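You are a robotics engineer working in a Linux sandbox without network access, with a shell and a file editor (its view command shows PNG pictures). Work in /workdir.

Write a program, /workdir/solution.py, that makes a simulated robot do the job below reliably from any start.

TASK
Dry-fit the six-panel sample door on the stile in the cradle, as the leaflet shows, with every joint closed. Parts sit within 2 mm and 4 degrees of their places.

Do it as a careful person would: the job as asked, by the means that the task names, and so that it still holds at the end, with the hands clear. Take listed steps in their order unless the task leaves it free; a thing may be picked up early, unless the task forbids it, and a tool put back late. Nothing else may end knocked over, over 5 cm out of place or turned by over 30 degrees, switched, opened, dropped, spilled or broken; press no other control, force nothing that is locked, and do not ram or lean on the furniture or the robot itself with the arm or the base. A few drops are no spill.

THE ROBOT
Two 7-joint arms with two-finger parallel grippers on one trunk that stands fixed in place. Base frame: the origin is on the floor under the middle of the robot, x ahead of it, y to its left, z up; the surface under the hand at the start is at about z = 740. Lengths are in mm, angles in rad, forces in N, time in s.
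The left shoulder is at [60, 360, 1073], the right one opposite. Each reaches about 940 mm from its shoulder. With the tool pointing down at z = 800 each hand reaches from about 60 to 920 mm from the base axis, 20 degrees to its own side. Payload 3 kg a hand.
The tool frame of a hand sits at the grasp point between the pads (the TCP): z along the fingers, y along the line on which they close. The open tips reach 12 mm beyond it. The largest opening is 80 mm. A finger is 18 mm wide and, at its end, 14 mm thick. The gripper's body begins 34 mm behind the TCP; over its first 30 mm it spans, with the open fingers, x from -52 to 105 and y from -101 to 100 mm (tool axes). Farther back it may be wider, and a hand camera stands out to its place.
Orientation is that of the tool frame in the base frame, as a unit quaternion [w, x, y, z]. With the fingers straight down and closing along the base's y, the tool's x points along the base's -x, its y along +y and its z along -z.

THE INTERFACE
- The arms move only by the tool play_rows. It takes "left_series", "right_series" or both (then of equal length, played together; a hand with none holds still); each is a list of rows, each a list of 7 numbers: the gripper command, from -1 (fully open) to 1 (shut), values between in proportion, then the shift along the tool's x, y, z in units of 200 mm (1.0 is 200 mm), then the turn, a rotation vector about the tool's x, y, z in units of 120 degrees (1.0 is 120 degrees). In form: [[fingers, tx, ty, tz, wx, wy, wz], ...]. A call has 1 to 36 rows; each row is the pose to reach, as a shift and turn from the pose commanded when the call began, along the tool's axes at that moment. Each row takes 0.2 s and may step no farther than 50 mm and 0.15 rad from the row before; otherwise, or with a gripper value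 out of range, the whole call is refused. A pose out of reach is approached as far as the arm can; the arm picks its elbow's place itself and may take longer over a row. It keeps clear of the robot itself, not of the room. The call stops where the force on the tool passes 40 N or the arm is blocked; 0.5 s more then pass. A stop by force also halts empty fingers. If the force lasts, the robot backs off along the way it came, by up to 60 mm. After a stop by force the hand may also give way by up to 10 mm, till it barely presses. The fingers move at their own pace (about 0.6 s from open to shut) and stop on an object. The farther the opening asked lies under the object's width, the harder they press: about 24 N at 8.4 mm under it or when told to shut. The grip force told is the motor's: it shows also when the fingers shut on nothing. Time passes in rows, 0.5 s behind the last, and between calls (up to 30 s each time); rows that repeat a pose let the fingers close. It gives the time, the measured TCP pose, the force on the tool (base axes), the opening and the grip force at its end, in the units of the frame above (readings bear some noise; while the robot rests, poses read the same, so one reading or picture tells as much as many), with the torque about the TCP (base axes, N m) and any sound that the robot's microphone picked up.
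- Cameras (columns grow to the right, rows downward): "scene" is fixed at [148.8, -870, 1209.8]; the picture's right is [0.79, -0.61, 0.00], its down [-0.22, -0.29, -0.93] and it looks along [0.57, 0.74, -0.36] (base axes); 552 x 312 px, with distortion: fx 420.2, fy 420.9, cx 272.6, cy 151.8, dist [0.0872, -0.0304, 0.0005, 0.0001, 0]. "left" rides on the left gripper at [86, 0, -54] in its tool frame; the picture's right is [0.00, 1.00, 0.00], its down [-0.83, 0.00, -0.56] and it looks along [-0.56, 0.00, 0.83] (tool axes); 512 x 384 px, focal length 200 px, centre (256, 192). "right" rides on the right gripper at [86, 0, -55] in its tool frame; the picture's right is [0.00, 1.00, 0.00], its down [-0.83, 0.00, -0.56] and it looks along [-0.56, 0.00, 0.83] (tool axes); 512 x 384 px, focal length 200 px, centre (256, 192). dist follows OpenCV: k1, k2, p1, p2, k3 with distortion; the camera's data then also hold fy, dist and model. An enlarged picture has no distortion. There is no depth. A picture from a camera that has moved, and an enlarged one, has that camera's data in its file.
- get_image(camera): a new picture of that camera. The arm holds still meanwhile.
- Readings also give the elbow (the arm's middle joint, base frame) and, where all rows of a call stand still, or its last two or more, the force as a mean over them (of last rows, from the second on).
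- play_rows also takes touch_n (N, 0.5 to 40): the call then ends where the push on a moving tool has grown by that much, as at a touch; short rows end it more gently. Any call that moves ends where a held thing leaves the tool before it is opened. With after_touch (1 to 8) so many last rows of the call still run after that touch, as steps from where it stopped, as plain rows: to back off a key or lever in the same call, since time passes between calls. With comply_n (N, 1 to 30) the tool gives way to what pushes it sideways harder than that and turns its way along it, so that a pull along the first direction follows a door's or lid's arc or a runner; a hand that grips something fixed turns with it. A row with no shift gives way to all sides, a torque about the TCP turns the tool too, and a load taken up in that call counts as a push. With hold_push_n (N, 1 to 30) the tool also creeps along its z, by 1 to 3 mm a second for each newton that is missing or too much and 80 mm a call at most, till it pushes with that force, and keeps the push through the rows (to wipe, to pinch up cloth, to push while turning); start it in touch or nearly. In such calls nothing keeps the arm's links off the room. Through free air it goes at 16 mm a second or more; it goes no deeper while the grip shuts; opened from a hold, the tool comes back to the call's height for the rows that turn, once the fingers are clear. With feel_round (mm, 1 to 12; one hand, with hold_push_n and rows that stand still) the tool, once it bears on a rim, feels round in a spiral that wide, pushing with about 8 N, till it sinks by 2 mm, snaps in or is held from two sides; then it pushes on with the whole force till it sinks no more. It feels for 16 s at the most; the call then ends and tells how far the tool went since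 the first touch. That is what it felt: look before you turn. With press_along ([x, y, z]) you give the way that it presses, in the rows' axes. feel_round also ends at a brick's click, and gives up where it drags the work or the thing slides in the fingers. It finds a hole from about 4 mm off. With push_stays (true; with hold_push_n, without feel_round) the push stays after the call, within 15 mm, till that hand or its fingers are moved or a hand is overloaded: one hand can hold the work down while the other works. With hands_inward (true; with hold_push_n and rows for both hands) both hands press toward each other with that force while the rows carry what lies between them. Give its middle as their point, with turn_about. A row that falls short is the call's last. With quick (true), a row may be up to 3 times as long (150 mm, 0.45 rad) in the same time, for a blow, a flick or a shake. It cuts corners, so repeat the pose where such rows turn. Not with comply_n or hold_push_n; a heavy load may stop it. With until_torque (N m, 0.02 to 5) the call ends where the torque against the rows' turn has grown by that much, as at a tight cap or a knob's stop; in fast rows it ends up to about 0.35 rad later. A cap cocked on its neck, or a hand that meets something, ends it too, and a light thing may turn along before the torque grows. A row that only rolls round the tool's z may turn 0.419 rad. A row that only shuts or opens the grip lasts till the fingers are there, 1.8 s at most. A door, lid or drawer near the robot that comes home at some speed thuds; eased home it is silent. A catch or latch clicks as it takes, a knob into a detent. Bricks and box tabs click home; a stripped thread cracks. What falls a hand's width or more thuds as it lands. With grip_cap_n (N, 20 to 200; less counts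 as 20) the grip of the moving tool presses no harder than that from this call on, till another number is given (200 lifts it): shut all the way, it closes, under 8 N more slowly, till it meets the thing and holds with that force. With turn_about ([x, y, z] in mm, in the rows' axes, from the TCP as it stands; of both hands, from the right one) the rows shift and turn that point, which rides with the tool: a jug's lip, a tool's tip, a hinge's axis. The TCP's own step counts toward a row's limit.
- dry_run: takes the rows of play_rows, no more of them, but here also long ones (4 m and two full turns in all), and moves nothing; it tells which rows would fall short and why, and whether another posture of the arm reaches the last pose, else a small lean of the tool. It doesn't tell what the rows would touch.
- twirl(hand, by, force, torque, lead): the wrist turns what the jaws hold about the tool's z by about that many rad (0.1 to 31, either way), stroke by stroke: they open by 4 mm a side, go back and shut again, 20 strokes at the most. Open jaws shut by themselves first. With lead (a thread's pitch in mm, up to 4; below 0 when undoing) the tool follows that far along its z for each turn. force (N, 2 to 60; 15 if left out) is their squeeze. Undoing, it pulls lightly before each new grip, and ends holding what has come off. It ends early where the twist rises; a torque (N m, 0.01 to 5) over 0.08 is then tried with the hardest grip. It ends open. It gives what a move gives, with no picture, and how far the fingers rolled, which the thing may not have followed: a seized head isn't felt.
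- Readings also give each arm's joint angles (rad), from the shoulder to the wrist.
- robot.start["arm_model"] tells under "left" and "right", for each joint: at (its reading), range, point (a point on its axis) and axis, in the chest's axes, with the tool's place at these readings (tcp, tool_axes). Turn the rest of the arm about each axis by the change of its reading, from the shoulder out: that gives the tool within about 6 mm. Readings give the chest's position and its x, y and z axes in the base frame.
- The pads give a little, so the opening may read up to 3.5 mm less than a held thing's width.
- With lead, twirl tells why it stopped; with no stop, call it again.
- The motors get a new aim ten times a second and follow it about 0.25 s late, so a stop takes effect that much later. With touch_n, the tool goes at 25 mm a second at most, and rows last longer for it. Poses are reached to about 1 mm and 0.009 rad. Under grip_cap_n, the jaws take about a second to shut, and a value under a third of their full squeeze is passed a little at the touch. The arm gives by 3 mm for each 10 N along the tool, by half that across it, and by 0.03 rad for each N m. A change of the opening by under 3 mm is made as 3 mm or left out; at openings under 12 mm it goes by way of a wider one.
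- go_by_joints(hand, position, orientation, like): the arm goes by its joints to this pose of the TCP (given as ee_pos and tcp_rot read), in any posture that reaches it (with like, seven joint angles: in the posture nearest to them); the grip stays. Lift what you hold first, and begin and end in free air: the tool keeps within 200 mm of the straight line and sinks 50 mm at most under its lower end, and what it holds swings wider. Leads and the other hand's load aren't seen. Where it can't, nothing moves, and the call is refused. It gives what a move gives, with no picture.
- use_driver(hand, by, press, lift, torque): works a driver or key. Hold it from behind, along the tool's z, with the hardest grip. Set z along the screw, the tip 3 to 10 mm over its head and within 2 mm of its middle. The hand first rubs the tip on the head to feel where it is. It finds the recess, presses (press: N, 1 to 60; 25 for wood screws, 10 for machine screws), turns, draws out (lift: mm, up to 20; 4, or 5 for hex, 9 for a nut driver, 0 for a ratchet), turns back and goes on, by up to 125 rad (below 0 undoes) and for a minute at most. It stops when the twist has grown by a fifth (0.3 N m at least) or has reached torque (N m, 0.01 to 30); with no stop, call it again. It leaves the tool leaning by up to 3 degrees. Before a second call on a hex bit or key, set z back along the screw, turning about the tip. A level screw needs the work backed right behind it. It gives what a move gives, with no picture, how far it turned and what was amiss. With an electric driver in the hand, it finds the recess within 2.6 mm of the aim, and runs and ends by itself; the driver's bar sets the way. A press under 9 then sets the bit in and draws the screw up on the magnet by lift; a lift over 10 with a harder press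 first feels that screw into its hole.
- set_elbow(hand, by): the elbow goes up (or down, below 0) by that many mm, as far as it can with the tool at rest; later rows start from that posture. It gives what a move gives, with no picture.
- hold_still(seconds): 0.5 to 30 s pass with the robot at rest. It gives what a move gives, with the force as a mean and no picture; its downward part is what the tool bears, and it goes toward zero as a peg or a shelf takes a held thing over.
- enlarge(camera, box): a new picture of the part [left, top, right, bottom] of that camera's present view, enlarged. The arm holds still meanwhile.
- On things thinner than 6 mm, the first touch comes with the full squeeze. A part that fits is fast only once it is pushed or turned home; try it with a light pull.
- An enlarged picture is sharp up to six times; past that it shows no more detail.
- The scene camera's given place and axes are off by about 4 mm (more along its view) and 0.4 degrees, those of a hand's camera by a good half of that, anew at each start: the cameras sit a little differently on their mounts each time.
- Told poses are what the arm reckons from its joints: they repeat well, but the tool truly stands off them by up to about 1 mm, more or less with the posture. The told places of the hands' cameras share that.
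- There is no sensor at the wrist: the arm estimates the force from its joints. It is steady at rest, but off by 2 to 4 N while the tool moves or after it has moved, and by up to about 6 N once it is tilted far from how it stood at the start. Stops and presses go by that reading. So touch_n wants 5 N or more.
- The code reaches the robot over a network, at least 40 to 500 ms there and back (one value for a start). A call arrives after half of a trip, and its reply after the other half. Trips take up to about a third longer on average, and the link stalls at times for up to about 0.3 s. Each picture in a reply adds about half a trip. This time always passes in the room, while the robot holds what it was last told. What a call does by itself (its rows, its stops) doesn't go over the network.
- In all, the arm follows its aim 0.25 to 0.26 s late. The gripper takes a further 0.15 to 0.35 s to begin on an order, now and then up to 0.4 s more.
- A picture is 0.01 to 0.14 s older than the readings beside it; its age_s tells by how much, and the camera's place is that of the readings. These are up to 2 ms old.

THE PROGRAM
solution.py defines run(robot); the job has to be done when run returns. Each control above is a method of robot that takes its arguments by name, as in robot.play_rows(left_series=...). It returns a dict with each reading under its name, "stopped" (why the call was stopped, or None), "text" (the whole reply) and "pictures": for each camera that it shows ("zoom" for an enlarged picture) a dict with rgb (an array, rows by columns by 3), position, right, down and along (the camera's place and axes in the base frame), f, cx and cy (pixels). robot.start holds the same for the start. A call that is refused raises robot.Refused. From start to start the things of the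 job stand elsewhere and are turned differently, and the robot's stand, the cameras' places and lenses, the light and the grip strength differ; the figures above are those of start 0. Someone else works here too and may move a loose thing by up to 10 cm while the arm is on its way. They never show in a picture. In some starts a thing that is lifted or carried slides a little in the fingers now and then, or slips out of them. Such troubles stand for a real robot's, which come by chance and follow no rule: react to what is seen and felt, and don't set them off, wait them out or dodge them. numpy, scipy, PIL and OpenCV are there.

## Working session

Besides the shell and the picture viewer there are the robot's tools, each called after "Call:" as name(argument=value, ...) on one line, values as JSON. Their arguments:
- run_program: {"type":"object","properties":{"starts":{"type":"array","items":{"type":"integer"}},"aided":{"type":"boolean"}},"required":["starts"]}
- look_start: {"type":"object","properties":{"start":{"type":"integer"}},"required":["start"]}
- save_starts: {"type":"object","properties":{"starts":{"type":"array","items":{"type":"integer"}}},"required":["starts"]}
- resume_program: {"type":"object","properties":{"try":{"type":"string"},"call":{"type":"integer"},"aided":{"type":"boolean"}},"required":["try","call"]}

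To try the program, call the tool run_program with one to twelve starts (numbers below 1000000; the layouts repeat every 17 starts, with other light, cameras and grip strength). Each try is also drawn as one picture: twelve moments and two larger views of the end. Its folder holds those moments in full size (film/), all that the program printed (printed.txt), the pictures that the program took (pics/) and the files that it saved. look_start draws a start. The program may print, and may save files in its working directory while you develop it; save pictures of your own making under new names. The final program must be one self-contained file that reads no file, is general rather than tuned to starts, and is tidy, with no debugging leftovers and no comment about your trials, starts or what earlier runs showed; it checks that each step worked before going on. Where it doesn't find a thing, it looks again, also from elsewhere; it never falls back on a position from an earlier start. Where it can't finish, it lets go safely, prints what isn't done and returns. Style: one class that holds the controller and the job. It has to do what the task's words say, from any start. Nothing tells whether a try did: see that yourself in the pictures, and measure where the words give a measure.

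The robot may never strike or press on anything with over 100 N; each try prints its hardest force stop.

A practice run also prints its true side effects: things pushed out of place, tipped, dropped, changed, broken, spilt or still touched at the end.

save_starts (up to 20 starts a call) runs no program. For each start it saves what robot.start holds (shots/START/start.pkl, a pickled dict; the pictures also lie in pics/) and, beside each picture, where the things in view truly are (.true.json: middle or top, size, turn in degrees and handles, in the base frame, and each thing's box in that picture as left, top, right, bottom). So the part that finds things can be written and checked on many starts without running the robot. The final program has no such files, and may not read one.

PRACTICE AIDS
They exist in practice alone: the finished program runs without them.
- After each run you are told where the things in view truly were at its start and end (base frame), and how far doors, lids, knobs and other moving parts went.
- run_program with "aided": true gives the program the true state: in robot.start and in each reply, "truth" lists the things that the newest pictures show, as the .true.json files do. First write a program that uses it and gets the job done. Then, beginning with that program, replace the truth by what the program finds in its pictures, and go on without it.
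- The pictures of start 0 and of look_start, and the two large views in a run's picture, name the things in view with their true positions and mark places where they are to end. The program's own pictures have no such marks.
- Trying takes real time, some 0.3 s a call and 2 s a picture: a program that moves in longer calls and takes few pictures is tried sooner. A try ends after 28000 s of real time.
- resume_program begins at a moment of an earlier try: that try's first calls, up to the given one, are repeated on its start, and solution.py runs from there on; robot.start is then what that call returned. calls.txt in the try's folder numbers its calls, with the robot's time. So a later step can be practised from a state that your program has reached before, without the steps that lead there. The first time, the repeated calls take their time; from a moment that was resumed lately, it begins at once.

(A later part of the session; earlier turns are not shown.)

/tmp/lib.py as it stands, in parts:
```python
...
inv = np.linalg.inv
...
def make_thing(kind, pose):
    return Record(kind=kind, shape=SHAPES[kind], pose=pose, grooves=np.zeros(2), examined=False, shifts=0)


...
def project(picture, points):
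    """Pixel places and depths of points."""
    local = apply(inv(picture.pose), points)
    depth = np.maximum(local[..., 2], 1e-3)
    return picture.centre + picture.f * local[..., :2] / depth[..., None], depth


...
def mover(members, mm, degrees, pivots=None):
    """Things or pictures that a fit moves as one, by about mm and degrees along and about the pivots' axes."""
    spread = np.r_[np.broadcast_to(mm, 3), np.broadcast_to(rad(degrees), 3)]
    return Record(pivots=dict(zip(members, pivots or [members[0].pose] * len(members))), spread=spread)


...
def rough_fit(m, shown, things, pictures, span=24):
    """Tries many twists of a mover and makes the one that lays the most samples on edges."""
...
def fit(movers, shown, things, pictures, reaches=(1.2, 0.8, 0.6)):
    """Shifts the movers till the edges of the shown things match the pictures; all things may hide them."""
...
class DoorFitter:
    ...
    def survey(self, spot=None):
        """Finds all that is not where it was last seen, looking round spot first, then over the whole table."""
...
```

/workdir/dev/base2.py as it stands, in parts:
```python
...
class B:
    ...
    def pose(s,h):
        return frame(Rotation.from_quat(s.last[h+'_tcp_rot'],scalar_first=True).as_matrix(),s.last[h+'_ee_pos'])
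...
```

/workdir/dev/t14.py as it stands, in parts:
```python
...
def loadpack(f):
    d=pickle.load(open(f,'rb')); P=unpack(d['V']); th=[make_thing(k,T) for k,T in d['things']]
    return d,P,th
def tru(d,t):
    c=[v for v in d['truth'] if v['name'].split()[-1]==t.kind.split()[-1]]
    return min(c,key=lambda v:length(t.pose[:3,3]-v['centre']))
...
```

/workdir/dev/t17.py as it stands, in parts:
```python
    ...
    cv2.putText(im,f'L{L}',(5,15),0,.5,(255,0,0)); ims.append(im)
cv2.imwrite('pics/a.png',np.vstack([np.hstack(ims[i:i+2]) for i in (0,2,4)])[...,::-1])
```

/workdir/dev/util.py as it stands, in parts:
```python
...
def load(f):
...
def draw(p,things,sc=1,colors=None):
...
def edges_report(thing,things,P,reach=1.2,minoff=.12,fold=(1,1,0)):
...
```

Call:
run_program(starts=[64,66,51,63,57], aided=true)

```text
start 64: the program ran to its end; ended at 2560 s after 2315 calls; force stops 0; side effects: none; picture: runs/019_start64/film.png
truly, at the start (base frame, mm): door stile middle [682.0, 73.0, 756.0], turned -90.0 degrees; bottom door rail middle [586.0, 221.0, 751.0], turned -7.0 degrees; lock door rail middle [813.0, 397.0, 753.0], turned -25.0 degrees; frieze door rail middle [888.0, 419.0, 758.0], turned 134.0 degrees; top door rail middle [830.0, 129.0, 768.0], turned -91.0 degrees; medium raised panel middle [703.0, -226.0, 779.0], turned -89.0 degrees; medium raised panel middle [706.0, -346.0, 779.0], turned -89.0 degrees; medium muntin middle [746.0, -29.0, 753.0], turned -86.0 degrees; long raised panel middle [629.0, -243.0, 779.0], turned -89.0 degrees; long raised panel middle [781.0, -329.0, 779.0], turned -89.0 degrees; long muntin middle [595.0, 119.0, 753.0], turned -141.0 degrees; short raised panel middle [632.0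, -363.0, 779.0], turned -89.0 degrees; short raised panel middle [778.0, -209.0, 779.0], turned -89.0 degrees; short muntin middle [583.0, -8.0, 753.0], turned 11.0 degrees; door stile middle [911.0, 136.0, 756.0], turned 91.0 degrees; panel holder middle [705.0, -286.0, 754.0], turned -89.0 degrees
truly, at the end (base frame, mm): door stile middle [820.0, 100.0, 926.0], turned -90.0 degrees; bottom door rail middle [820.0, 271.0, 847.0], turned -90.0 degrees; lock door rail middle [820.0, 141.0, 847.0], turned 90.0 degrees; frieze door rail middle [820.0, -8.0, 847.0], turned -90.0 degrees; top door rail middle [820.0, -84.0, 847.0], turned -90.0 degrees; medium raised panel middle [819.0, 204.0, 809.0], turned 90.0 degrees; medium raised panel middle [820.0, 203.0, 884.0], turned -90.0 degrees; medium muntin middle [819.0, 203.0, 846.0], turned -90.0 degrees; long raised panel middle [820.0, 63.0, 809.0], turned -90.0 degrees; long raised panel middle [819.0, 64.0, 884.0], turned -90.0 degrees; long muntin middle [820.0, 63.0, 846.0], turned -90.0 degrees; short raised panel middle [820.0, -46.0, 809.0], turned 90.0 degrees; short raised panel middle [820.0, -47.0, 884.0], turned -90.0 degrees; short muntin middle [820.0, -45.0, 846.0], turned 90.0 degrees; door stile middle [820.0, 100.0, 768.0], turned -90.0 degrees; rail holder middle [667.0, 428.0, 754.0], turned -97.0 degrees
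The door is fitted.

start 66: the program ran to its end; ended at 2215 s after 2274 calls; force stops 0; side effects: none; picture: runs/019_start66/film.png
truly, at the start (base frame, mm): door stile middle [723.0, 30.0, 756.0], turned -89.0 degrees; bottom door rail middle [622.0, 346.0, 831.0], turned -88.0 degrees; lock door rail middle [935.0, 438.0, 751.0], turned 75.0 degrees; frieze door rail middle [709.0, 556.0, 751.0], turned 127.0 degrees; top door rail middle [758.0, 560.0, 774.0], turned -53.0 degrees; medium raised panel middle [738.0, -277.0, 779.0], turned -99.0 degrees; medium raised panel middle [719.0, -395.0, 779.0], turned -99.0 degrees; medium muntin middle [548.0, -267.0, 753.0], turned 90.0 degrees; long raised panel middle [661.0, -280.0, 779.0], turned -99.0 degrees; long raised panel middle [796.0, -392.0, 779.0], turned -99.0 degrees; long muntin middle [635.0, 84.0, 753.0], turned -57.0 degrees; short raised panel middle [643.0, -398.0, 779.0], turned -99.0 degrees; short raised panel middle [814.0, -273.0, 779.0], turned -99.0 degrees; short muntin middle [572.0, -129.0, 753.0], turned -158.0 degrees; door stile middle [756.0, 142.0, 751.0], turned -90.0 degrees; panel holder middle [728.0, -336.0, 754.0], turned -99.0 degrees
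truly, at the end (base frame, mm): door stile middle [820.0, 50.0, 926.0], turned -90.0 degrees; bottom door rail middle [820.0, 221.0, 847.0], turned -90.0 degrees; lock door rail middle [820.0, 91.0, 847.0], turned -90.0 degrees; frieze door rail middle [819.0, -58.0, 847.0], turned -90.0 degrees; top door rail middle [819.0, -134.0, 847.0], turned -90.0 degrees; medium raised panel middle [820.0, 152.0, 884.0], turned 90.0 degrees; medium raised panel middle [820.0, 153.0, 809.0], turned -90.0 degrees; medium muntin middle [820.0, 153.0, 846.0], turned 90.0 degrees; long raised panel middle [820.0, 12.0, 884.0], turned 90.0 degrees; long raised panel middle [820.0, 13.0, 809.0], turned 90.0 degrees; long muntin middle [820.0, 12.0, 846.0], turned -90.0 degrees; short raised panel middle [820.0, -96.0, 809.0], turned -90.0 degrees; short raised panel middle [819.0, -97.0, 884.0], turned -89.0 degrees; short muntin middle [820.0, -97.0, 846.0], turned -90.0 degrees; door stile middle [820.0, 50.0, 768.0], turned -90.0 degrees
Trouble: the left hand met something.
Trouble: the stile slipped out of the left hand.
The door is fitted.

start 51: the program crashed; ended at 1222 s after 1061 calls; force stops 0; side effects: none; picture: runs/019_start51/film.png
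truly, at the start (base frame, mm): door stile middle [712.0, 0.0, 756.0], turned -89.0 degrees; bottom door rail middle [887.0, 172.0, 757.0], turned -177.0 degrees; lock door rail middle [770.0, 90.0, 764.0], turned -171.0 degrees; frieze door rail middle [635.0, 213.0, 751.0], turned -63.0 degrees; top door rail middle [743.0, 44.0, 755.0], turned 116.0 degrees; medium raised panel middle [767.0, -366.0, 779.0], turned -115.0 degrees; medium raised panel middle [716.0, -475.0, 779.0], turned -115.0 degrees; medium muntin middle [602.0, -130.0, 753.0], turned -141.0 degrees; long raised panel middle [693.0, -348.0, 779.0], turned -115.0 degrees; long raised panel middle [791.0, -493.0, 779.0], turned -115.0 degrees; long muntin middle [574.0, 104.0, 753.0], turned -141.0 degrees; short raised panel middle [642.0, -456.0, 779.0], turned -115.0 degrees; short raised panel middle [842.0, -384.0, 779.0], turned -115.0 degrees; short muntin middle [620.0, -26.0, 753.0], turned 136.0 degrees; door stile middle [820.0, 0.0, 768.0], turned -90.0 degrees; rail holder middle [680.0, 345.0, 754.0], turned -90.0 degrees
truly, at the end (base frame, mm): door stile middle [683.0, -23.0, 756.0], turned -88.0 degrees; bottom door rail middle [864.0, 317.0, 751.0], turned -170.0 degrees; lock door rail middle [747.0, 72.0, 751.0], turned -179.0 degrees; frieze door rail middle [635.0, 213.0, 751.0], turned -63.0 degrees; top door rail middle [606.0, -234.0, 755.0], turned 153.0 degrees; medium raised panel middle [767.0, -366.0, 779.0], turned -115.0 degrees; medium raised panel middle [716.0, -475.0, 779.0], turned -115.0 degrees; medium muntin middle [602.0, -130.0, 753.0], turned -141.0 degrees; long raised panel middle [693.0, -348.0, 779.0], turned -115.0 degrees; long raised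 panel middle [791.0, -493.0, 779.0], turned -115.0 degrees; long muntin middle [574.0, 104.0, 753.0], turned -141.0 degrees; short raised panel middle [642.0, -456.0, 779.0], turned -115.0 degrees; short raised panel middle [842.0, -384.0, 779.0], turned -115.0 degrees; short muntin middle [620.0, -26.0, 753.0], turned 136.0 degrees; door stile middle [820.0, 0.0, 768.0], turned -90.0 degrees; rail holder middle [680.0, 345.0, 754.0], turned -90.0 degrees
Traceback (most recent call last):
  File "x3.py", line 118, in run
  File "solution.py", line 1925, in run
    if mishaps > 12 or not self.open_places() or not self.advance():
                                                     ~~~~~~~~~~~~^^
  File "x3.py", line 94, in advance
  File "solution.py", line 1862, in advance
    self.survey(self.stirred.pop())
    ~~~~~~~~~~~^^^^^^^^^^^^^^^^^^^^
  File "x3.py", line 79, in survey
  File "solution.py", line 1304, in survey
    self.things = find_things(pictures, self.things, lost, self.table)
                  ~~~~~~~~~~~^^^^^^^^^^^^^^^^^^^^^^^^^^^^^^^^^^^^^^^^^
  File "solution.py", line 974, in find_things
    search(edges, STOCK, 0.76)
    ~~~~~~^^^^^^^^^^^^^^^^^^^^
  File "solution.py", line 938, in search
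    poses += slot_guesses(kind, holder, things, pictures)
             ~~~~~~~~~~~~^^^^^^^^^^^^^^^^^^^^^^^^^^^^^^^^
  File "solution.py", line 913, in slot_guesses
    score += seen * (np.clip(edge_offsets(picture, probe, np.arange(len(slid)), 1)[0] / 0.03, 0, 1) - 0.3)
                             ~~~~~~~~~~~~^^^^^^^^^^^^^^^^^^^^^^^^^^^^^^^^^^^^^^^^^
  File "solution.py", line 372, in edge_offsets
    peaks, places, scale, pull = edge_profiles(picture, thing, index, span)
                                 ~~~~~~~~~~~~~^^^^^^^^^^^^^^^^^^^^^^^^^^^^^
  File "solution.py", line 359, in edge_profiles
    spots = pixels[:, None] + steps[:, None] * normal[:, None]
                              ~~~~~~~~~~~~~~~^~~~~~~~~~~~~~~~~
numpy._core._exceptions._ArrayMemoryError: Unable to allocate 79.1 GiB for an array with shape (6636, 800405, 2) and data type float64

start 63: the program ran to its end; ended at 3576 s after 2273 calls; force stops 1, the hardest at 40 N; side effects: none; picture: runs/019_start63/film.png
truly, at the start (base frame, mm): door stile middle [715.0, 150.0, 756.0], turned -90.0 degrees; bottom door rail middle [559.0, 218.0, 751.0], turned 78.0 degrees; lock door rail middle [807.0, 479.0, 751.0], turned -12.0 degrees; frieze door rail middle [605.0, 327.0, 751.0], turned 168.0 degrees; top door rail middle [877.0, 355.0, 756.0], turned 8.0 degrees; medium raised panel middle [665.0, -145.0, 779.0], turned -90.0 degrees; medium raised panel middle [665.0, -265.0, 779.0], turned -90.0 degrees; medium muntin middle [599.0, -11.0, 753.0], turned 14.0 degrees; long raised panel middle [590.0, -160.0, 779.0], turned -90.0 degrees; long raised panel middle [740.0, -250.0, 779.0], turned -90.0 degrees; long muntin middle [876.0, 63.0, 753.0], turned 90.0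 degrees; short raised panel middle [590.0, -280.0, 779.0], turned -90.0 degrees; short raised panel middle [740.0, -130.0, 779.0], turned -90.0 degrees; short muntin middle [914.0, 171.0, 753.0], turned 102.0 degrees; door stile middle [820.0, 150.0, 768.0], turned -90.0 degrees; panel holder middle [665.0, -205.0, 754.0], turned -90.0 degrees
truly, at the end (base frame, mm): door stile middle [820.0, 149.0, 926.0], turned -90.0 degrees; bottom door rail middle [820.0, 320.0, 847.0], turned -90.0 degrees; lock door rail middle [820.0, 190.0, 847.0], turned -90.0 degrees; frieze door rail middle [820.0, 41.0, 847.0], turned 90.0 degrees; top door rail middle [820.0, -35.0, 847.0], turned -90.0 degrees; medium raised panel middle [820.0, 252.0, 809.0], turned -90.0 degrees; medium raised panel middle [820.0, 252.0, 884.0], turned 90.0 degrees; medium muntin middle [820.0, 252.0, 846.0], turned 90.0 degrees; long raised panel middle [820.0, 112.0, 809.0], turned -90.0 degrees; long raised panel middle [820.0, 113.0, 884.0], turned 90.0 degrees; long muntin middle [820.0, 113.0, 846.0], turned 90.0 degrees; short raised panel middle [820.0, 4.0, 809.0], turned 90.0 degrees; short raised panel middle [820.0, 4.0, 884.0], turned -90.0 degrees; short muntin middle [820.0, 3.0, 846.0], turned -90.0 degrees; door stile middle [820.0, 150.0, 768.0], turned -90.0 degrees; rail holder middle [680.0, 495.0, 754.0], turned -90.0 degrees
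The door is fitted.

start 57: the program ran to its end; ended at 883 s after 921 calls; force stops 0; side effects: none; picture: runs/019_start57/film.png
truly, at the start (base frame, mm): door stile middle [765.0, 0.0, 756.0], turned -90.0 degrees; bottom door rail middle [672.0, 555.0, 751.0], turned 177.0 degrees; lock door rail middle [918.0, 352.0, 751.0], turned -67.0 degrees; frieze door rail middle [591.0, 401.0, 751.0], turned 125.0 degrees; top door rail middle [651.0, 50.0, 751.0], turned -96.0 degrees; medium raised panel middle [715.0, -295.0, 779.0], turned -90.0 degrees; medium raised panel middle [715.0, -415.0, 779.0], turned -90.0 degrees; medium muntin middle [713.0, 108.0, 753.0], turned 100.0 degrees; long raised panel middle [640.0, -310.0, 779.0], turned -90.0 degrees; long raised panel middle [790.0, -400.0, 779.0], turned -90.0 degrees; long muntin middle [671.0, -169.0, 753.0], turned -163.0 degrees; short raised panel middle [640.0, -430.0, 779.0], turned -90.0 degrees; short raised panel middle [790.0, -280.0, 779.0], turned -90.0 degrees; short muntin middle [883.0, 241.0, 753.0], turned -178.0 degrees; door stile middle [870.0, 0.0, 768.0], turned -90.0 degrees; panel holder middle [715.0, -355.0, 754.0], turned -90.0 degrees
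truly, at the end (base frame, mm): door stile middle [765.0, 0.0, 756.0], turned -90.0 degrees; bottom door rail middle [870.0, 171.0, 847.0], turned -91.0 degrees; lock door rail middle [870.0, 41.0, 847.0], turned 91.0 degrees; frieze door rail middle [870.0, -108.0, 847.0], turned -91.0 degrees; top door rail middle [926.0, -37.0, 775.0], turned 55.0 degrees; medium raised panel middle [715.0, -295.0, 779.0], turned -90.0 degrees; medium raised panel middle [715.0, -415.0, 779.0], turned -90.0 degrees; medium muntin middle [713.0, 108.0, 753.0], turned 100.0 degrees; long raised panel middle [640.0, -310.0, 779.0], turned -90.0 degrees; long raised panel middle [790.0, -400.0, 779.0], turned -90.0 degrees; long muntin middle [671.0, -169.0, 753.0], turned -163.0 degrees; short raised panel middle [640.0, -430.0, 779.0], turned -90.0 degrees; short raised panel middle [790.0, -280.0, 779.0], turned -90.0 degrees; short muntin middle [832.0, 240.0, 753.0], turned -179.0 degrees; door stile middle [870.0, 0.0, 768.0], turned -90.0 degrees
Trouble: the top rail slipped out of the right hand.
Not fitted: top rail, medium panel, long panel, short panel, medium muntin, long muntin, short muntin, medium panel, long panel, short panel, stile.
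```

```bash
cd /workdir; cat > dev/lg.sh <<'EOF'
# lg.sh run : main events in one line each advance
grep -E "^(== |PICK_UP|HAND_OVER|INSERT|LAY_DOWN|DRAG|survey|MISHAP|END)|PRESS|SOUND|REFUSED|ERR\]|STOP|posture off" /workdir/runs/$1/log.txt | sed -E 's/^== call ([0-9]+).*/\n@\1/; s/^(PICK_UP|HAND_OVER|INSERT|LAY_DOWN|DRAG) (l|r)[a-z]+ ([A-Za-z]+).*/\1 \2 \3/; s/PICK_UP/pk/; s/HAND_OVER/ho/; s/INSERT/in/; s/LAY_DOWN/lay/; s/^ *#[0-9]+ play_rows.*touch_n.: ([0-9]+).*STOP.*/stop\1/; s/^ *#([0-9]+) REFUSED.*/refused/; s/^survey.*/survey/; s/^ *see ([A-Za-z]+).*ERR.*(ov[0-9]+).*/ERR \1 \2/; s/^ +//' | cut -c1-100 | tr '\n' ' ' | sed 's/  @/ | @/g'; echo
EOF
for r in 019_start64 019_start66 019_start63; do bash dev/lg.sh $r; done
```

```text
 @0 survey | @127 pk l topR lay l topR | @261 survey pk l medM lay l medM | @367 pk l friezeR lay l friezeR | @399 survey DRAG l stile stop5 | @461 survey pk l stile | @541 ho l stile | @577 ho r stile | @614 in l stile stop9 stop9 PRESS stile [ 0.7  18.56] stop15 | @770 pk l friezeR | @793 in l friezeR ERR friezeR ov39 | @844 pk l lockR | @872 in l lockR | @933 pk l topR | @956 in l topR | @1009 pk l bottomR | @1034 in l bottomR stop9 | @1074 survey pk l longP | @1158 in l longP SOUND heard: thud | @1240 pk r medP | @1262 ho r medP | @1298 in l medP | @1371 pk r shortP | @1397 ho r shortP | @1431 in l shortP | @1517 pk l longM | @1544 in l longM | @1614 pk r shortM | @1640 in r shortM | @1727 pk l medM | @1752 in l medM | @1837 pk r longP | @1864 in r longP | @1947 pk r shortP | @1971 in r shortP | @2054 pk r medP | @2078 ho r medP | @2114 in l medP | @2184 pk l stile | @2212 in l stile END real 2739 cpu 144 MB 488 
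 @0 survey | @127 pk r stile lay r stile | @263 pk l stile #282 play_rows left {} F [1.5, -0.7, 0.7] [755.7 111.4 785.5] STOP stopped in row 5 (left hand): the MISHAP the left hand met something | @282 MISHAP the stile slipped out of the left hand | @283 survey pk l stile | @385 ho l stile | @423 ho r stile | @454 in l stile refused refused stop9 PRESS stile [ 0.7  18.34] stop15 | @574 pk l bottomR ERR bottomR ov31 | @599 in l bottomR ERR bottomR ov32 | @665 pk l lockR | @691 in l lockR | @741 pk l topR ERR topR ov41 | @768 ho l topR | @807 in r topR | @853 survey pk l friezeR | @926 in l friezeR ERR friezeR ov48 | @938 in l friezeR | @986 pk r shortP | @1011 in r shortP SOUND heard: thud | @1081 pk r longP | @1107 ho r longP | @1143 in l longP | @1213 pk r medP | @1240 ho r medP | @1258 ho r medP | @1295 in l medP | @1385 pk l medM | @1408 in l medM | @1490 pk r shortM | @1513 in r shortM | @1598 pk l longM | @1627 in l longM | @1678 ho l longM | @1722 in r longM | @1820 pk r shortP | @1842 in r shortP | @1911 pk r longP | @1938 in r longP | @2005 pk r medP | @2029 ho r medP | @2066 in l medP | @2096 in l medP | @2179 pk l stile | @2203 in l stile END real 2528 cpu 138 MB 422 
 @0 survey | @143 pk l stile lay l stile stop8 | @250 DRAG l topR | @263 survey pk l topR lay l topR stop8 | @362 DRAG l longM stop5 | @378 survey DRAG l shortM stop5 #442 play_rows left {'hold_push_n': 7} F [-0.1, 0.0, 3.4] [910.2 431.4 756. ] STOP stopped in row 18 | @444 survey DRAG l longM stop5 | @505 survey pk l longM lay l longM stop8 | @591 DRAG l shortM stop5 | @606 survey DRAG l shortM stop5 | @667 survey DRAG l shortM stop5 | @729 survey pk l topR | @801 in l topR | @842 pk l friezeR | @868 in l friezeR | @914 pk l lockR | @936 in l lockR | @979 pk l bottomR | @1007 in l bottomR | @1063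 pk l medP | @1087 in l medP | @1159 pk l longP | @1182 in l longP SOUND heard: thud | @1248 pk r shortP | @1275 ho r shortP | @1311 in l shortP | @1370 pk l medM | @1395 in l medM | @1466 pk l longM | @1489 in l longM | @1560 pk l shortM | @1587 in l shortM | @1619 ho l shortM | @1658 in r shortM refused | @1725 pk r medP | @1752 ho r medP | @1790 in l medP | @1877 pk r longP | @1903 ho r longP | @1938 in l longP | @2022 pk r shortP | @2049 in r shortP | @2120 pk l stile | @2147 in l stile END real 3521 cpu 173 MB 486 
```

```bash
cd /workdir; bash dev/lg.sh 019_start51; bash dev/lg.sh 019_start57; grep -n -B14 -A8 -m1 MISHAP runs/019_start57/log.txt | cut -c1-200
```

```text
 @0 survey | @149 DRAG l bottomR | @251 survey pk r stile lay r stile stop8 | @356 survey DRAG l topR stop5 | @420 survey pk r topR lay r topR | @649 survey DRAG l lockR stop5 | @713 survey DRAG l bottomR stop5 | @788 survey DRAG l lockR stop5 | @867 survey DRAG r lockR stop5 | @938 survey DRAG l lockR stop5 | @1004 survey 
 @0 survey | @148 DRAG l shortM stop5 | @243 survey pk l lockR lay l lockR refused stop8 | @337 pk l lockR | @359 in l lockR | @405 pk l bottomR | @428 in l bottomR | @475 pk r topR | @502 in r topR MISHAP the top rail slipped out of the right hand | @506 survey pk r friezeR ERR friezeR ov26 | @613 in r friezeR | @661 survey | @788 survey | @919 END real 1139 cpu 162 MB 478 
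51-INSERT left bottomR ax0 at[-0.  7.  0.] z[ 1.  0. -0.] c1.3 rel0
52- see bottomR (870.6 171.8 868.2|-89.8 -0.4 -180.0) [true [870.0, 172.0, 870.0] y-90.0 t180] d 1.5/0.2 cam 1.3 sh0.98 ov20 0s
53- see bottomR (870.4 172.0 869.9|-90.3 -0.2 -179.6) [true [869.0, 172.0, 872.0] y-91.0 t180] d 1.0/0.2 cam 1.0 sh0.96 ov21 0s
54- #461 play_rows left {'touch_n': 9} F [0.3, 3.0, 3.5] [860.8 171.  845.3] 
55- LET_GO left gap55.5 grip34 F[0.3, 3.0, 3.5]
56- SEAT_HOME bottomR from 0.4
57-  see bottomR (870.9 170.8 845.7|-90.0 0.1 -0.0) [true [870.0, 171.0, 847.0] y-91.0 t180] d 1.0/0.2 cam 1.1 sh0.94 ov22 0s
58-== call 475 t=468 real=612 fitted=3
59-PICK_UP right topR ax0 at[ 0. -4. 17.] z[ 0.  0. -1.] c0.9 lean0
60- see topR (649.7 50.4 749.3|-96.1 0.1 -89.9) [true [651.0, 50.0, 751.0] y-96.0 t90] d 1.6/0.2 cam 0.2 sh1.00 ov23 0s
61- CLOSE_ON right topR
62-  #490 play_rows right {'touch_n': 10} F [-1.5, -0.5, 1.1] [667.   48.9 757.1] 
63-== call 502 t=506 real=659 fitted=3
64-INSERT right topR ax0 at[ 0. -4. 17.] z[ 1. -0.  0.] c1.5 rel0
65:MISHAP the top rail slipped out of the right hand
66-== call 506 t=512 real=667 fitted=3
67-survey (array([843.35, -63.09, 890.91]),)
68-lacking [] panel holder[ 715 -355  753] rail holder[730 342 754] cradle[870   0 766] stile[870   0 766] stile[765   1 756] leaflet[1059 -420  877] bottomR[871 171 845] lockR[870  41 845] longP[ 641
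69-EXAMINE topR
70- see topR (925.1 -37.3 773.5|55.5 16.1 -69.4) [true [926.0, -37.0, 775.0] y55.0 t70] d 0.8/0.7 cam 1.3 1.4 sh0.95 ov24,25 0s
71-PICK_UP right friezeR ax0 at[  0.  -8. -52.] z[ 0.6  0.4 -0.7] c3.6 lean0
72- see friezeR (590.8 398.2 749.4|-54.9 -0.5 -89.7) [true [591.0, 401.0, 751.0] y125.0 t90 ERR] d 1.4/0.2 cam 2.0 sh0.99 ov26 0s
73- CLOSE_ON right friezeR
```

```bash
cd /workdir; for r in 64 66; do grep -A9 -m1 "^INSERT left stile" runs/019_start$r/log.txt | grep -v REFUSED| cut -c1-140; done; python3 - <<'EOF'
import pickle,glob,numpy as np
for r in ('018_start56','019_start64','019_start66'):
    f=sorted(glob.glob(f'runs/{r}/st/at_*'),key=lambda f:int(f.split('_')[-2]))[-1]
    d=pickle.load(open(f,'rb')); print(r,[(t['kind'],t['pose'][:3,3].round(2),np.degrees(np.arctan2(t['pose'][1,0],t['pose'][0,0])).round(2)) for t in d['things'] if t['kind'] in('cradle','stile') and abs(t['pose'][2,3]-767)<4])
EOF
grep -B3 -A8 -m1 "^PICK_UP left stile" runs/019_start66/log.txt | cut -c1-220 | grep -v lacking
```

```text
INSERT left stile ax1 at[ 0. -0.  8.] z[-0.  -0.5 -0.9] c0.6 rel0
 see stile (818.7 100.5 792.2|-90.6 0.3 0.1) [true [819.0, 100.0, 794.0] y-90.0 t0] d 0.4/0.4 cam 1.7 0.5 sh0.99 ov24,25 0s
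 see stile (818.8 100.7 791.4|-90.2 0.3 0.1) [true [819.0, 100.0, 793.0] y-90.0 t0] d 0.8/0.1 cam 1.7 0.9 sh0.97 ov26,27 0s
 #664 play_rows left {'touch_n': 9} F [1.2, -0.3, -2.7] [819.1 100.8 796. ] STOP stopped in row 7 (left hand): the force on the tool changed
 see stile (819.5 99.8 791.9|-90.3 -0.5 0.2) [true [820.0, 99.0, 793.0] y-90.0 t1] d 0.8/0.7 cam 1.5 0.7 sh0.97 ov28,29 0s
 see stile (818.3 100.4 791.1|-90.2 0.4 -0.2) [true [819.0, 100.0, 793.0] y-90.0 t1] d 0.7/0.1 cam 1.8 0.9 sh0.98 ov30,31 0s
 see stile (819.4 100.0 791.4|-90.1 -0.0 -0.1) [true [820.0, 99.0, 793.0] y-90.0 t0] d 0.7/0.2 cam 1.6 0.6 sh0.98 ov32,33 0s
 #714 play_rows left {'touch_n': 9} F [0.2, -0.3, 0.2] [819.2 101.7 785.9] STOP stopped in row 13 (left hand): the force on the tool changed
 LET_GO left gap22.0 grip38 F[0.2, -0.3, 0.2]
 SEAT_HOME stile from 9.4
INSERT left stile ax1 at[-30.  -0.   8.] z[ 0.  -0.5 -0.9] c0.6 rel0
 see stile (819.8 50.6 790.5|-90.5 0.4 -0.1) [true [820.0, 51.0, 792.0] y-90.0 t0] d 0.6/0.2 cam 1.4 0.9 0.8 sh0.98 ov21,22,23 0s
 see stile (819.6 49.5 790.7|-90.1 -0.1 -0.1) [true [820.0, 49.0, 792.0] y-90.0 t0] d 0.9/0.1 cam 1.1 1.1 1.0 sh0.93 ov24,25,26 0s
 #523 play_rows left {'touch_n': 9} F [1.3, 0.4, 0.7] [820.1  79.8 784.6] STOP stopped in row 13 (left hand): the force on the tool changed 
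 LET_GO left gap22.0 grip35 F[1.3, 0.4, 0.7]
 SEAT_HOME stile from 7.9
  see stile (819.9 48.3 775.2|-89.8 -2.5 0.2) [true [820.0, 49.0, 777.0] y-90.0 t2] d 9.3/2.5 cam 1.8 1.1 sh0.93 ov27,28 0s
  PRESS stile [ 0.7  18.34]
018_start56 [('cradle', array([820.26,  99.11, 766.41]), np.float64(-89.89)), ('stile', array([820.61,  99.49, 766.65]), np.float64(-90.06))]
019_start64 [('cradle', array([818.7 , 100.09, 766.55]), np.float64(-89.98)), ('stile', array([819.31,  99.69, 766.68]), np.float64(-90.12))]
019_start66 [('cradle', array([819.71,  49.19, 766.58]), np.float64(-89.96)), ('stile', array([820.13,  49.1 , 766.62]), np.float64(-90.13))]
 LET_GO right gap22.0 grip35 F[-0.6, -0.3, 2.4]
 see stile (568.4 208.1 754.6|-88.6 -0.0 -179.6) [true [569.0, 209.0, 756.0] y-89.0 t180] d 0.7/0.2 cam 0.5 sh1.00 ov12 0s
== call 263 t=248 real=325 fitted=0
PICK_UP left stile ax2 at[30. 14.  0.] z[-0.  0. -1.] c4.9 lean0
 see stile (755.9 141.3 749.0|-90.0 -0.1 89.7) [true [756.0, 142.0, 751.0] y-90.0 t90] d 0.8/0.3 cam 0.6 sh1.00 ov13 0s
 CLOSE_ON left stile
  #278 play_rows left {'touch_n': 10} F [1.7, -0.3, -0.2] [756.3 111.6 766.8] 
 #282 play_rows left {} F [1.5, -0.7, 0.7] [755.7 111.4 785.5] STOP stopped in row 5 (left hand): the held thing left the tool; the commanded pose is now the measured one
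MISHAP the left hand met something
== call 282 t=274 real=351 fitted=0
MISHAP the stile slipped out of the left hand
== call 283 t=276 real=352 fitted=0
```

```bash
cd /workdir; for r in 63 51; do grep -A5 "^DRAG" runs/019_start$r/log.txt | grep -E "DRAG|see|#" | sed 's/play_rows //; s/STOP stopped in//; s/cam.*//; s/: the force on the tool changed.*//; s/{.hold_push_n.: 7}/rub/; s/{.touch_n.: 5}/touch/; s/ \+/ /g' | cut -c1-190; done
```

```text
DRAG left topR o20 [-0. 60.][-0. 60.] z[ 0.3 -0.1 -1. ]
 see topR (877.3 354.4 754.6|8.0 24.9 -90.0) [true [877.0, 355.0, 756.0] y8.0 t90] d 1.2/0.4 
 #261 left touch F [0.0, 0.3, 5.5] [880.1 353.3 775.2] 
 #262 left rub F [1.2, -0.4, 5.5] [880.5 413.9 775.1] 
DRAG left longM o20 [ 0. 300.][ 0. 300.] z[ 0.5 -0.2 -0.8]
 see longM (875.7 62.6 752.6|90.5 0.3 -179.9) [true [876.0, 63.0, 753.0] y90.0 t0] d 1.9/0.6 
 #374 left touch F [0.6, 0.8, 3.6] [875.6 62.6 781.2] row 7 (left hand)
 #375 left rub F [-0.5, -3.0, 7.3] [875.9 161.9 781.4] 
 #376 left rub F [0.7, -2.7, 7.0] [876.3 261.9 781.4] 
 #377 left rub F [1.1, 1.0, 7.4] [876.5 363.6 781.4] 
DRAG left shortM o20 [ -0. 300.][-40. 300.] z[ 0.6 0.1 -0.8]
 see shortM (914.1 170.8 753.2|-77.9 0.0 -0.4) [true [914.0, 171.0, 753.0] y102.0 t0] d 1.0/0.8 
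 #439 left touch F [0.6, -0.7, 3.2] [911.8 170.1 777.7] row 8 (left hand)
 #440 left rub F [0.3, -1.6, 6.5] [910.8 270.2 778. ] 
 #441 left rub F [5.2, -4.8, 6.1] [911.2 369.1 768. ] 
 #442 left rub F [-0.1, 0.0, 3.4] [910.2 431.4 756. ] row 18 (left hand): the force on the tool passed its limit at 40 N (the readings are from after the
DRAG left longM o20 [0. 0.][20. 0.] z[ 0.3 0.1 -1. ]
 see longM (874.9 367.8 755.8|-53.1 0.1 42.0) [true [875.0, 368.0, 756.0] y127.0 t43] d 1.0/0.1 
 #503 left touch F [0.4, 0.3, 1.7] [875.6 367.4 786.5] row 9 (left hand)
 #504 left rub F [1.6, -0.5, 2.1] [895.7 367.5 780.3] 
DRAG left shortM o20 [-20. 60.][-40. 120.] z[ 0.5 0. -0.8]
 see shortM (917.8 260.3 753.1|-86.7 -0.5 -179.8) [true [918.0, 260.0, 753.0] y93.0 t0] d 0.8/0.5 
 #603 left touch F [2.1, -0.2, 2.8] [918.9 261.1 779.7] row 8 (left hand)
 #604 left rub F [1.1, -2.8, 5.9] [898. 320.7 778.8] 
 #605 left rub F [1.9, -2.7, 7.0] [878. 379.9 778.7] 
DRAG left shortM o20 [-0. 30.][-0. 30.] z[ 0.3 -0.1 -1. ]
 see shortM (878.9 354.9 752.4|-86.1 0.1 0.5) [true [879.0, 355.0, 753.0] y94.0 t0] d 1.0/0.5 
 #665 left touch F [-0.9, -0.7, 3.4] [881.8 354.5 780.5] row 6 (left hand)
 #666 left rub F [0.2, -2.1, 5.9] [882.2 384.1 780.3] 
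DRAG left shortM o20 [-0. 30.][-0. 30.] z[ 0.3 0. -1. ]
 see shortM (878.2 366.7 752.2|93.5 0.4 179.5) [true [878.0, 367.0, 753.0] y94.0 t0] d 1.4/0.5 
 #727 left touch F [1.3, -1.0, 2.2] [881.6 367.8 778.7] row 7 (left hand)
 #728 left rub F [-0.6, -3.6, 7.7] [882. 396.9 777.8] 
DRAG left bottomR o20 [ 0. 150.][-40. 150.] z[ 0.4 -0.1 -0.9]
 see bottomR (887.2 170.9 755.6|-177.2 -13.4 -90.1) [true [887.0, 172.0, 757.0] y-177.0 t90] d 0.8/0.3 
 #247 left touch F [-3.8, 0.3, 5.1] [889.4 170.4 775.6] 
 #248 left rub F [-3.9, -3.1, 5.5] [889.8 244.9 775.7] 
 #249 left rub F [-2.3, -3.0, 7.5] [889.5 319.3 775.5] 
 #250 left rub F [0.8, 0.4, 6.1] [850.1 321.1 775.7] 
DRAG left topR o20 [ -0. -60.][ -0. -60.] z[ 0. 0. -1.]
 see topR (743.4 43.4 754.2|151.8 -89.7 127.3) [true [743.0, 44.0, 755.0] y-175.0 t90] d 1.9/0.6 
 #418 left touch F [0.2, 1.6, 1.7] [744.3 43.2 782.4] row 6 (left hand)
 #419 left rub F [-1.3, 3.4, 6.4] [744.4 -15.7 782.4] 
DRAG left lockR o20 [0. 0.][-20. 0.] z[ 0. 0. -1.]
 see lockR (770.3 89.6 763.4|9.0 -49.2 -89.8) [true [770.0, 90.0, 764.0] y-171.0 t90] d 2.0/0.4 
 #711 left touch F [-0.9, 0.7, 2.5] [774.3 90.1 786. ] row 9 (left hand)
 #712 left rub F [-0.4, 1.0, 1.0] [753.6 89.9 779.4] 
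DRAG left bottomR o20 [ 0. 60.][-20. 60.] z[ 0.3 -0.1 -1. ]
 see bottomR (875.8 278.5 750.0|-170.4 -0.2 -90.1) [true [875.0, 279.0, 751.0] y-170.0 t90] d 3.2/0.6 
 #785 left touch F [-2.4, 1.2, 1.7] [880.9 277.9 775.8] row 8 (left hand)
 #786 left rub F [-0.2, -1.0, 7.9] [881.2 338. 775.9] 
 #787 left rub F [1.3, 0.9, 6.8] [861.6 338.8 776.1] 
DRAG left lockR o20 [-10. 30.][-20. 60.] z[ 0. 0. -1.]
 see lockR (754.8 88.7 750.3|-177.6 -0.0 -89.8) [true [754.0, 89.0, 751.0] y-177.0 t90] d 0.9/0.4 
 #864 left touch F [-0.9, 0.4, 2.2] [756.2 88.7 774.1] row 7 (left hand)
 #865 left rub F [0.6, -1.5, 6.5] [746.3 118. 774.3] 
 #866 left rub F [0.9, -3.2, 7.9] [737.1 148.3 774.3] 
DRAG right lockR o20 [ -0. -300.][ -0. -300.] z[ 0.4 0.2 -0.9]
 see lockR (752.0 99.9 749.9|2.0 -0.5 -90.1) [true [751.0, 100.0, 751.0] y-178.0 t90] d 2.0/0.4 
 #934 right touch F [0.5, -2.3, 0.2] [753.6 101. 775.9] row 8 (right hand)
 #935 right rub F [0.7, -0.1, 5.8] [753.8 1. 776.1] 
 #936 right rub F [0.1, 0.8, 6.5] [753.8 -97.6 776. ] 
 #937 right rub F [2.1, 3.2, 4.4] [ 753.1 -197.7 776.3] 
DRAG left lockR o20 [-10. 135.][-19. 270.] z[ 0.4 -0.2 -0.9]
 see lockR (758.3 -123.7 750.1|0.3 -0.5 -89.8) [true [758.0, -123.0, 751.0] y180.0 t90] d 0.9/0.5 
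 #999 left touch F [-2.5, 0.8, 2.2] [ 760.2 -124.2 776. ] row 7 (left hand)
 #1000 left rub F [-3.3, -3.8, 8.2] [755.5 -58.2 775.6] 
 #1001 left rub F [-1.8, -2.7, 5.9] [750. 9.7 775.2] 
 #1002 left rub F [-1.5, -1.5, 5.2] [745.7 78.1 774.9] 
```

```bash
cd /workdir/dev; export OMP_NUM_THREADS=1; cat > t19.py <<'EOF'
from t14 import *
import re
P=[]; 
for run in ('018_start56','019_start64','019_start66'):
    log=open(f'runs/{run}/log.txt').read(); blk=log[log.index('INSERT left stile'):]; blk=blk[:blk.index('== call')]
    for n in re.findall(r' ov(\d+)',blk):
        d,V,th=loadpack(f'runs/{run}/st/o{n}.pkl'); t=th[d['free'][0]]; cr=next(x for x in th if x.kind=='cradle')
        v=tru(d,t)
        if v['centre'][2]==768 or n==re.findall(r' ov(\d+)',blk)[-1]:
            t.pose=cr.pose.copy()
            for p in V: rough_fit(mover([p],.8,.15,[p.tool]),[cr,t],th,[p])
            fit([mover([p],2,.3,[p.tool]) for p in V],[t],th,V,(1,.8,.6,.5,.5))
            for p in V: p.pose=inv(cr.pose)@p.pose; p.screens=[]; P.append(p)
print(len(P),[p.pose[:3,3].round() for p in P])
cr,t=make_thing('cradle',np.eye(4)),make_thing('stile',np.eye(4))
edges_report(cr,[cr,t],P,1.2,.25,(0,0,0)); edges_report(t,[cr,t],P,1.2,.25,(0,0,0))
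p=P[2]; c=project(p,np.array([211,0,0.]))[0].astype(int); im=draw(p,[cr,t],3)[max(c[1]*3-300,0):c[1]*3+300,max(c[0]*3-500,0):c[0]*3+400]
p=P[3]; c=project(p,np.array([211,0,0.]))[0].astype(int); im2=draw(p,[cr,t],3)[max(c[1]*3-300,0):c[1]*3+300,max(c[0]*3-500,0):c[0]*3+400]
cv2.imwrite('pics/a.png',im2[...,::-1])
EOF
python3 t19.py
```

```text
6 [array([-205., -162.,   71.]), array([  55., -161.,   70.]), array([-205., -164.,   70.]), array([  55., -164.,   70.]), array([-208., -164.,   69.]), array([  53., -164.,   69.])]
   cradle z [170.  -31.5   0. ] -> [-0.44 -0.42 -0.  ] 20
   cradle z [211.6 -19.7   0. ] -> [-0.39 -0.1  -0.  ] 19
   cradle z [224.8 -19.7   0. ] -> [-0.38 -0.18  0.  ] 19
   cradle z [225.  -35.5   0. ] -> [-0.34 -0.33 -0.  ] 14
   cradle y [170.    0.    3.8] -> [-0.31  0.    0.24] 20
   cradle y [224.8   0.    1.8] -> [-0.06 -0.   -0.38] 15
   cradle y [225.   0. -16.] -> [-0.26  0.   -0.11] 18
   cradle x [  0.  -35.5 -16. ] -> [-0.   -0.26 -0.5 ] 176
   cradle x [  0.  -31.5   3.8] -> [-0.   -0.12 -0.29] 124
   cradle x [  0.  -19.7   1.8] -> [ 0.   -0.12 -0.27] 23
   stile z [ 98.7 -11.    0. ] -> [-0.36 -0.02  0.  ] 16
   stile y [211.   0.  16.] -> [-0.13 -0.   -0.22] 20
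```

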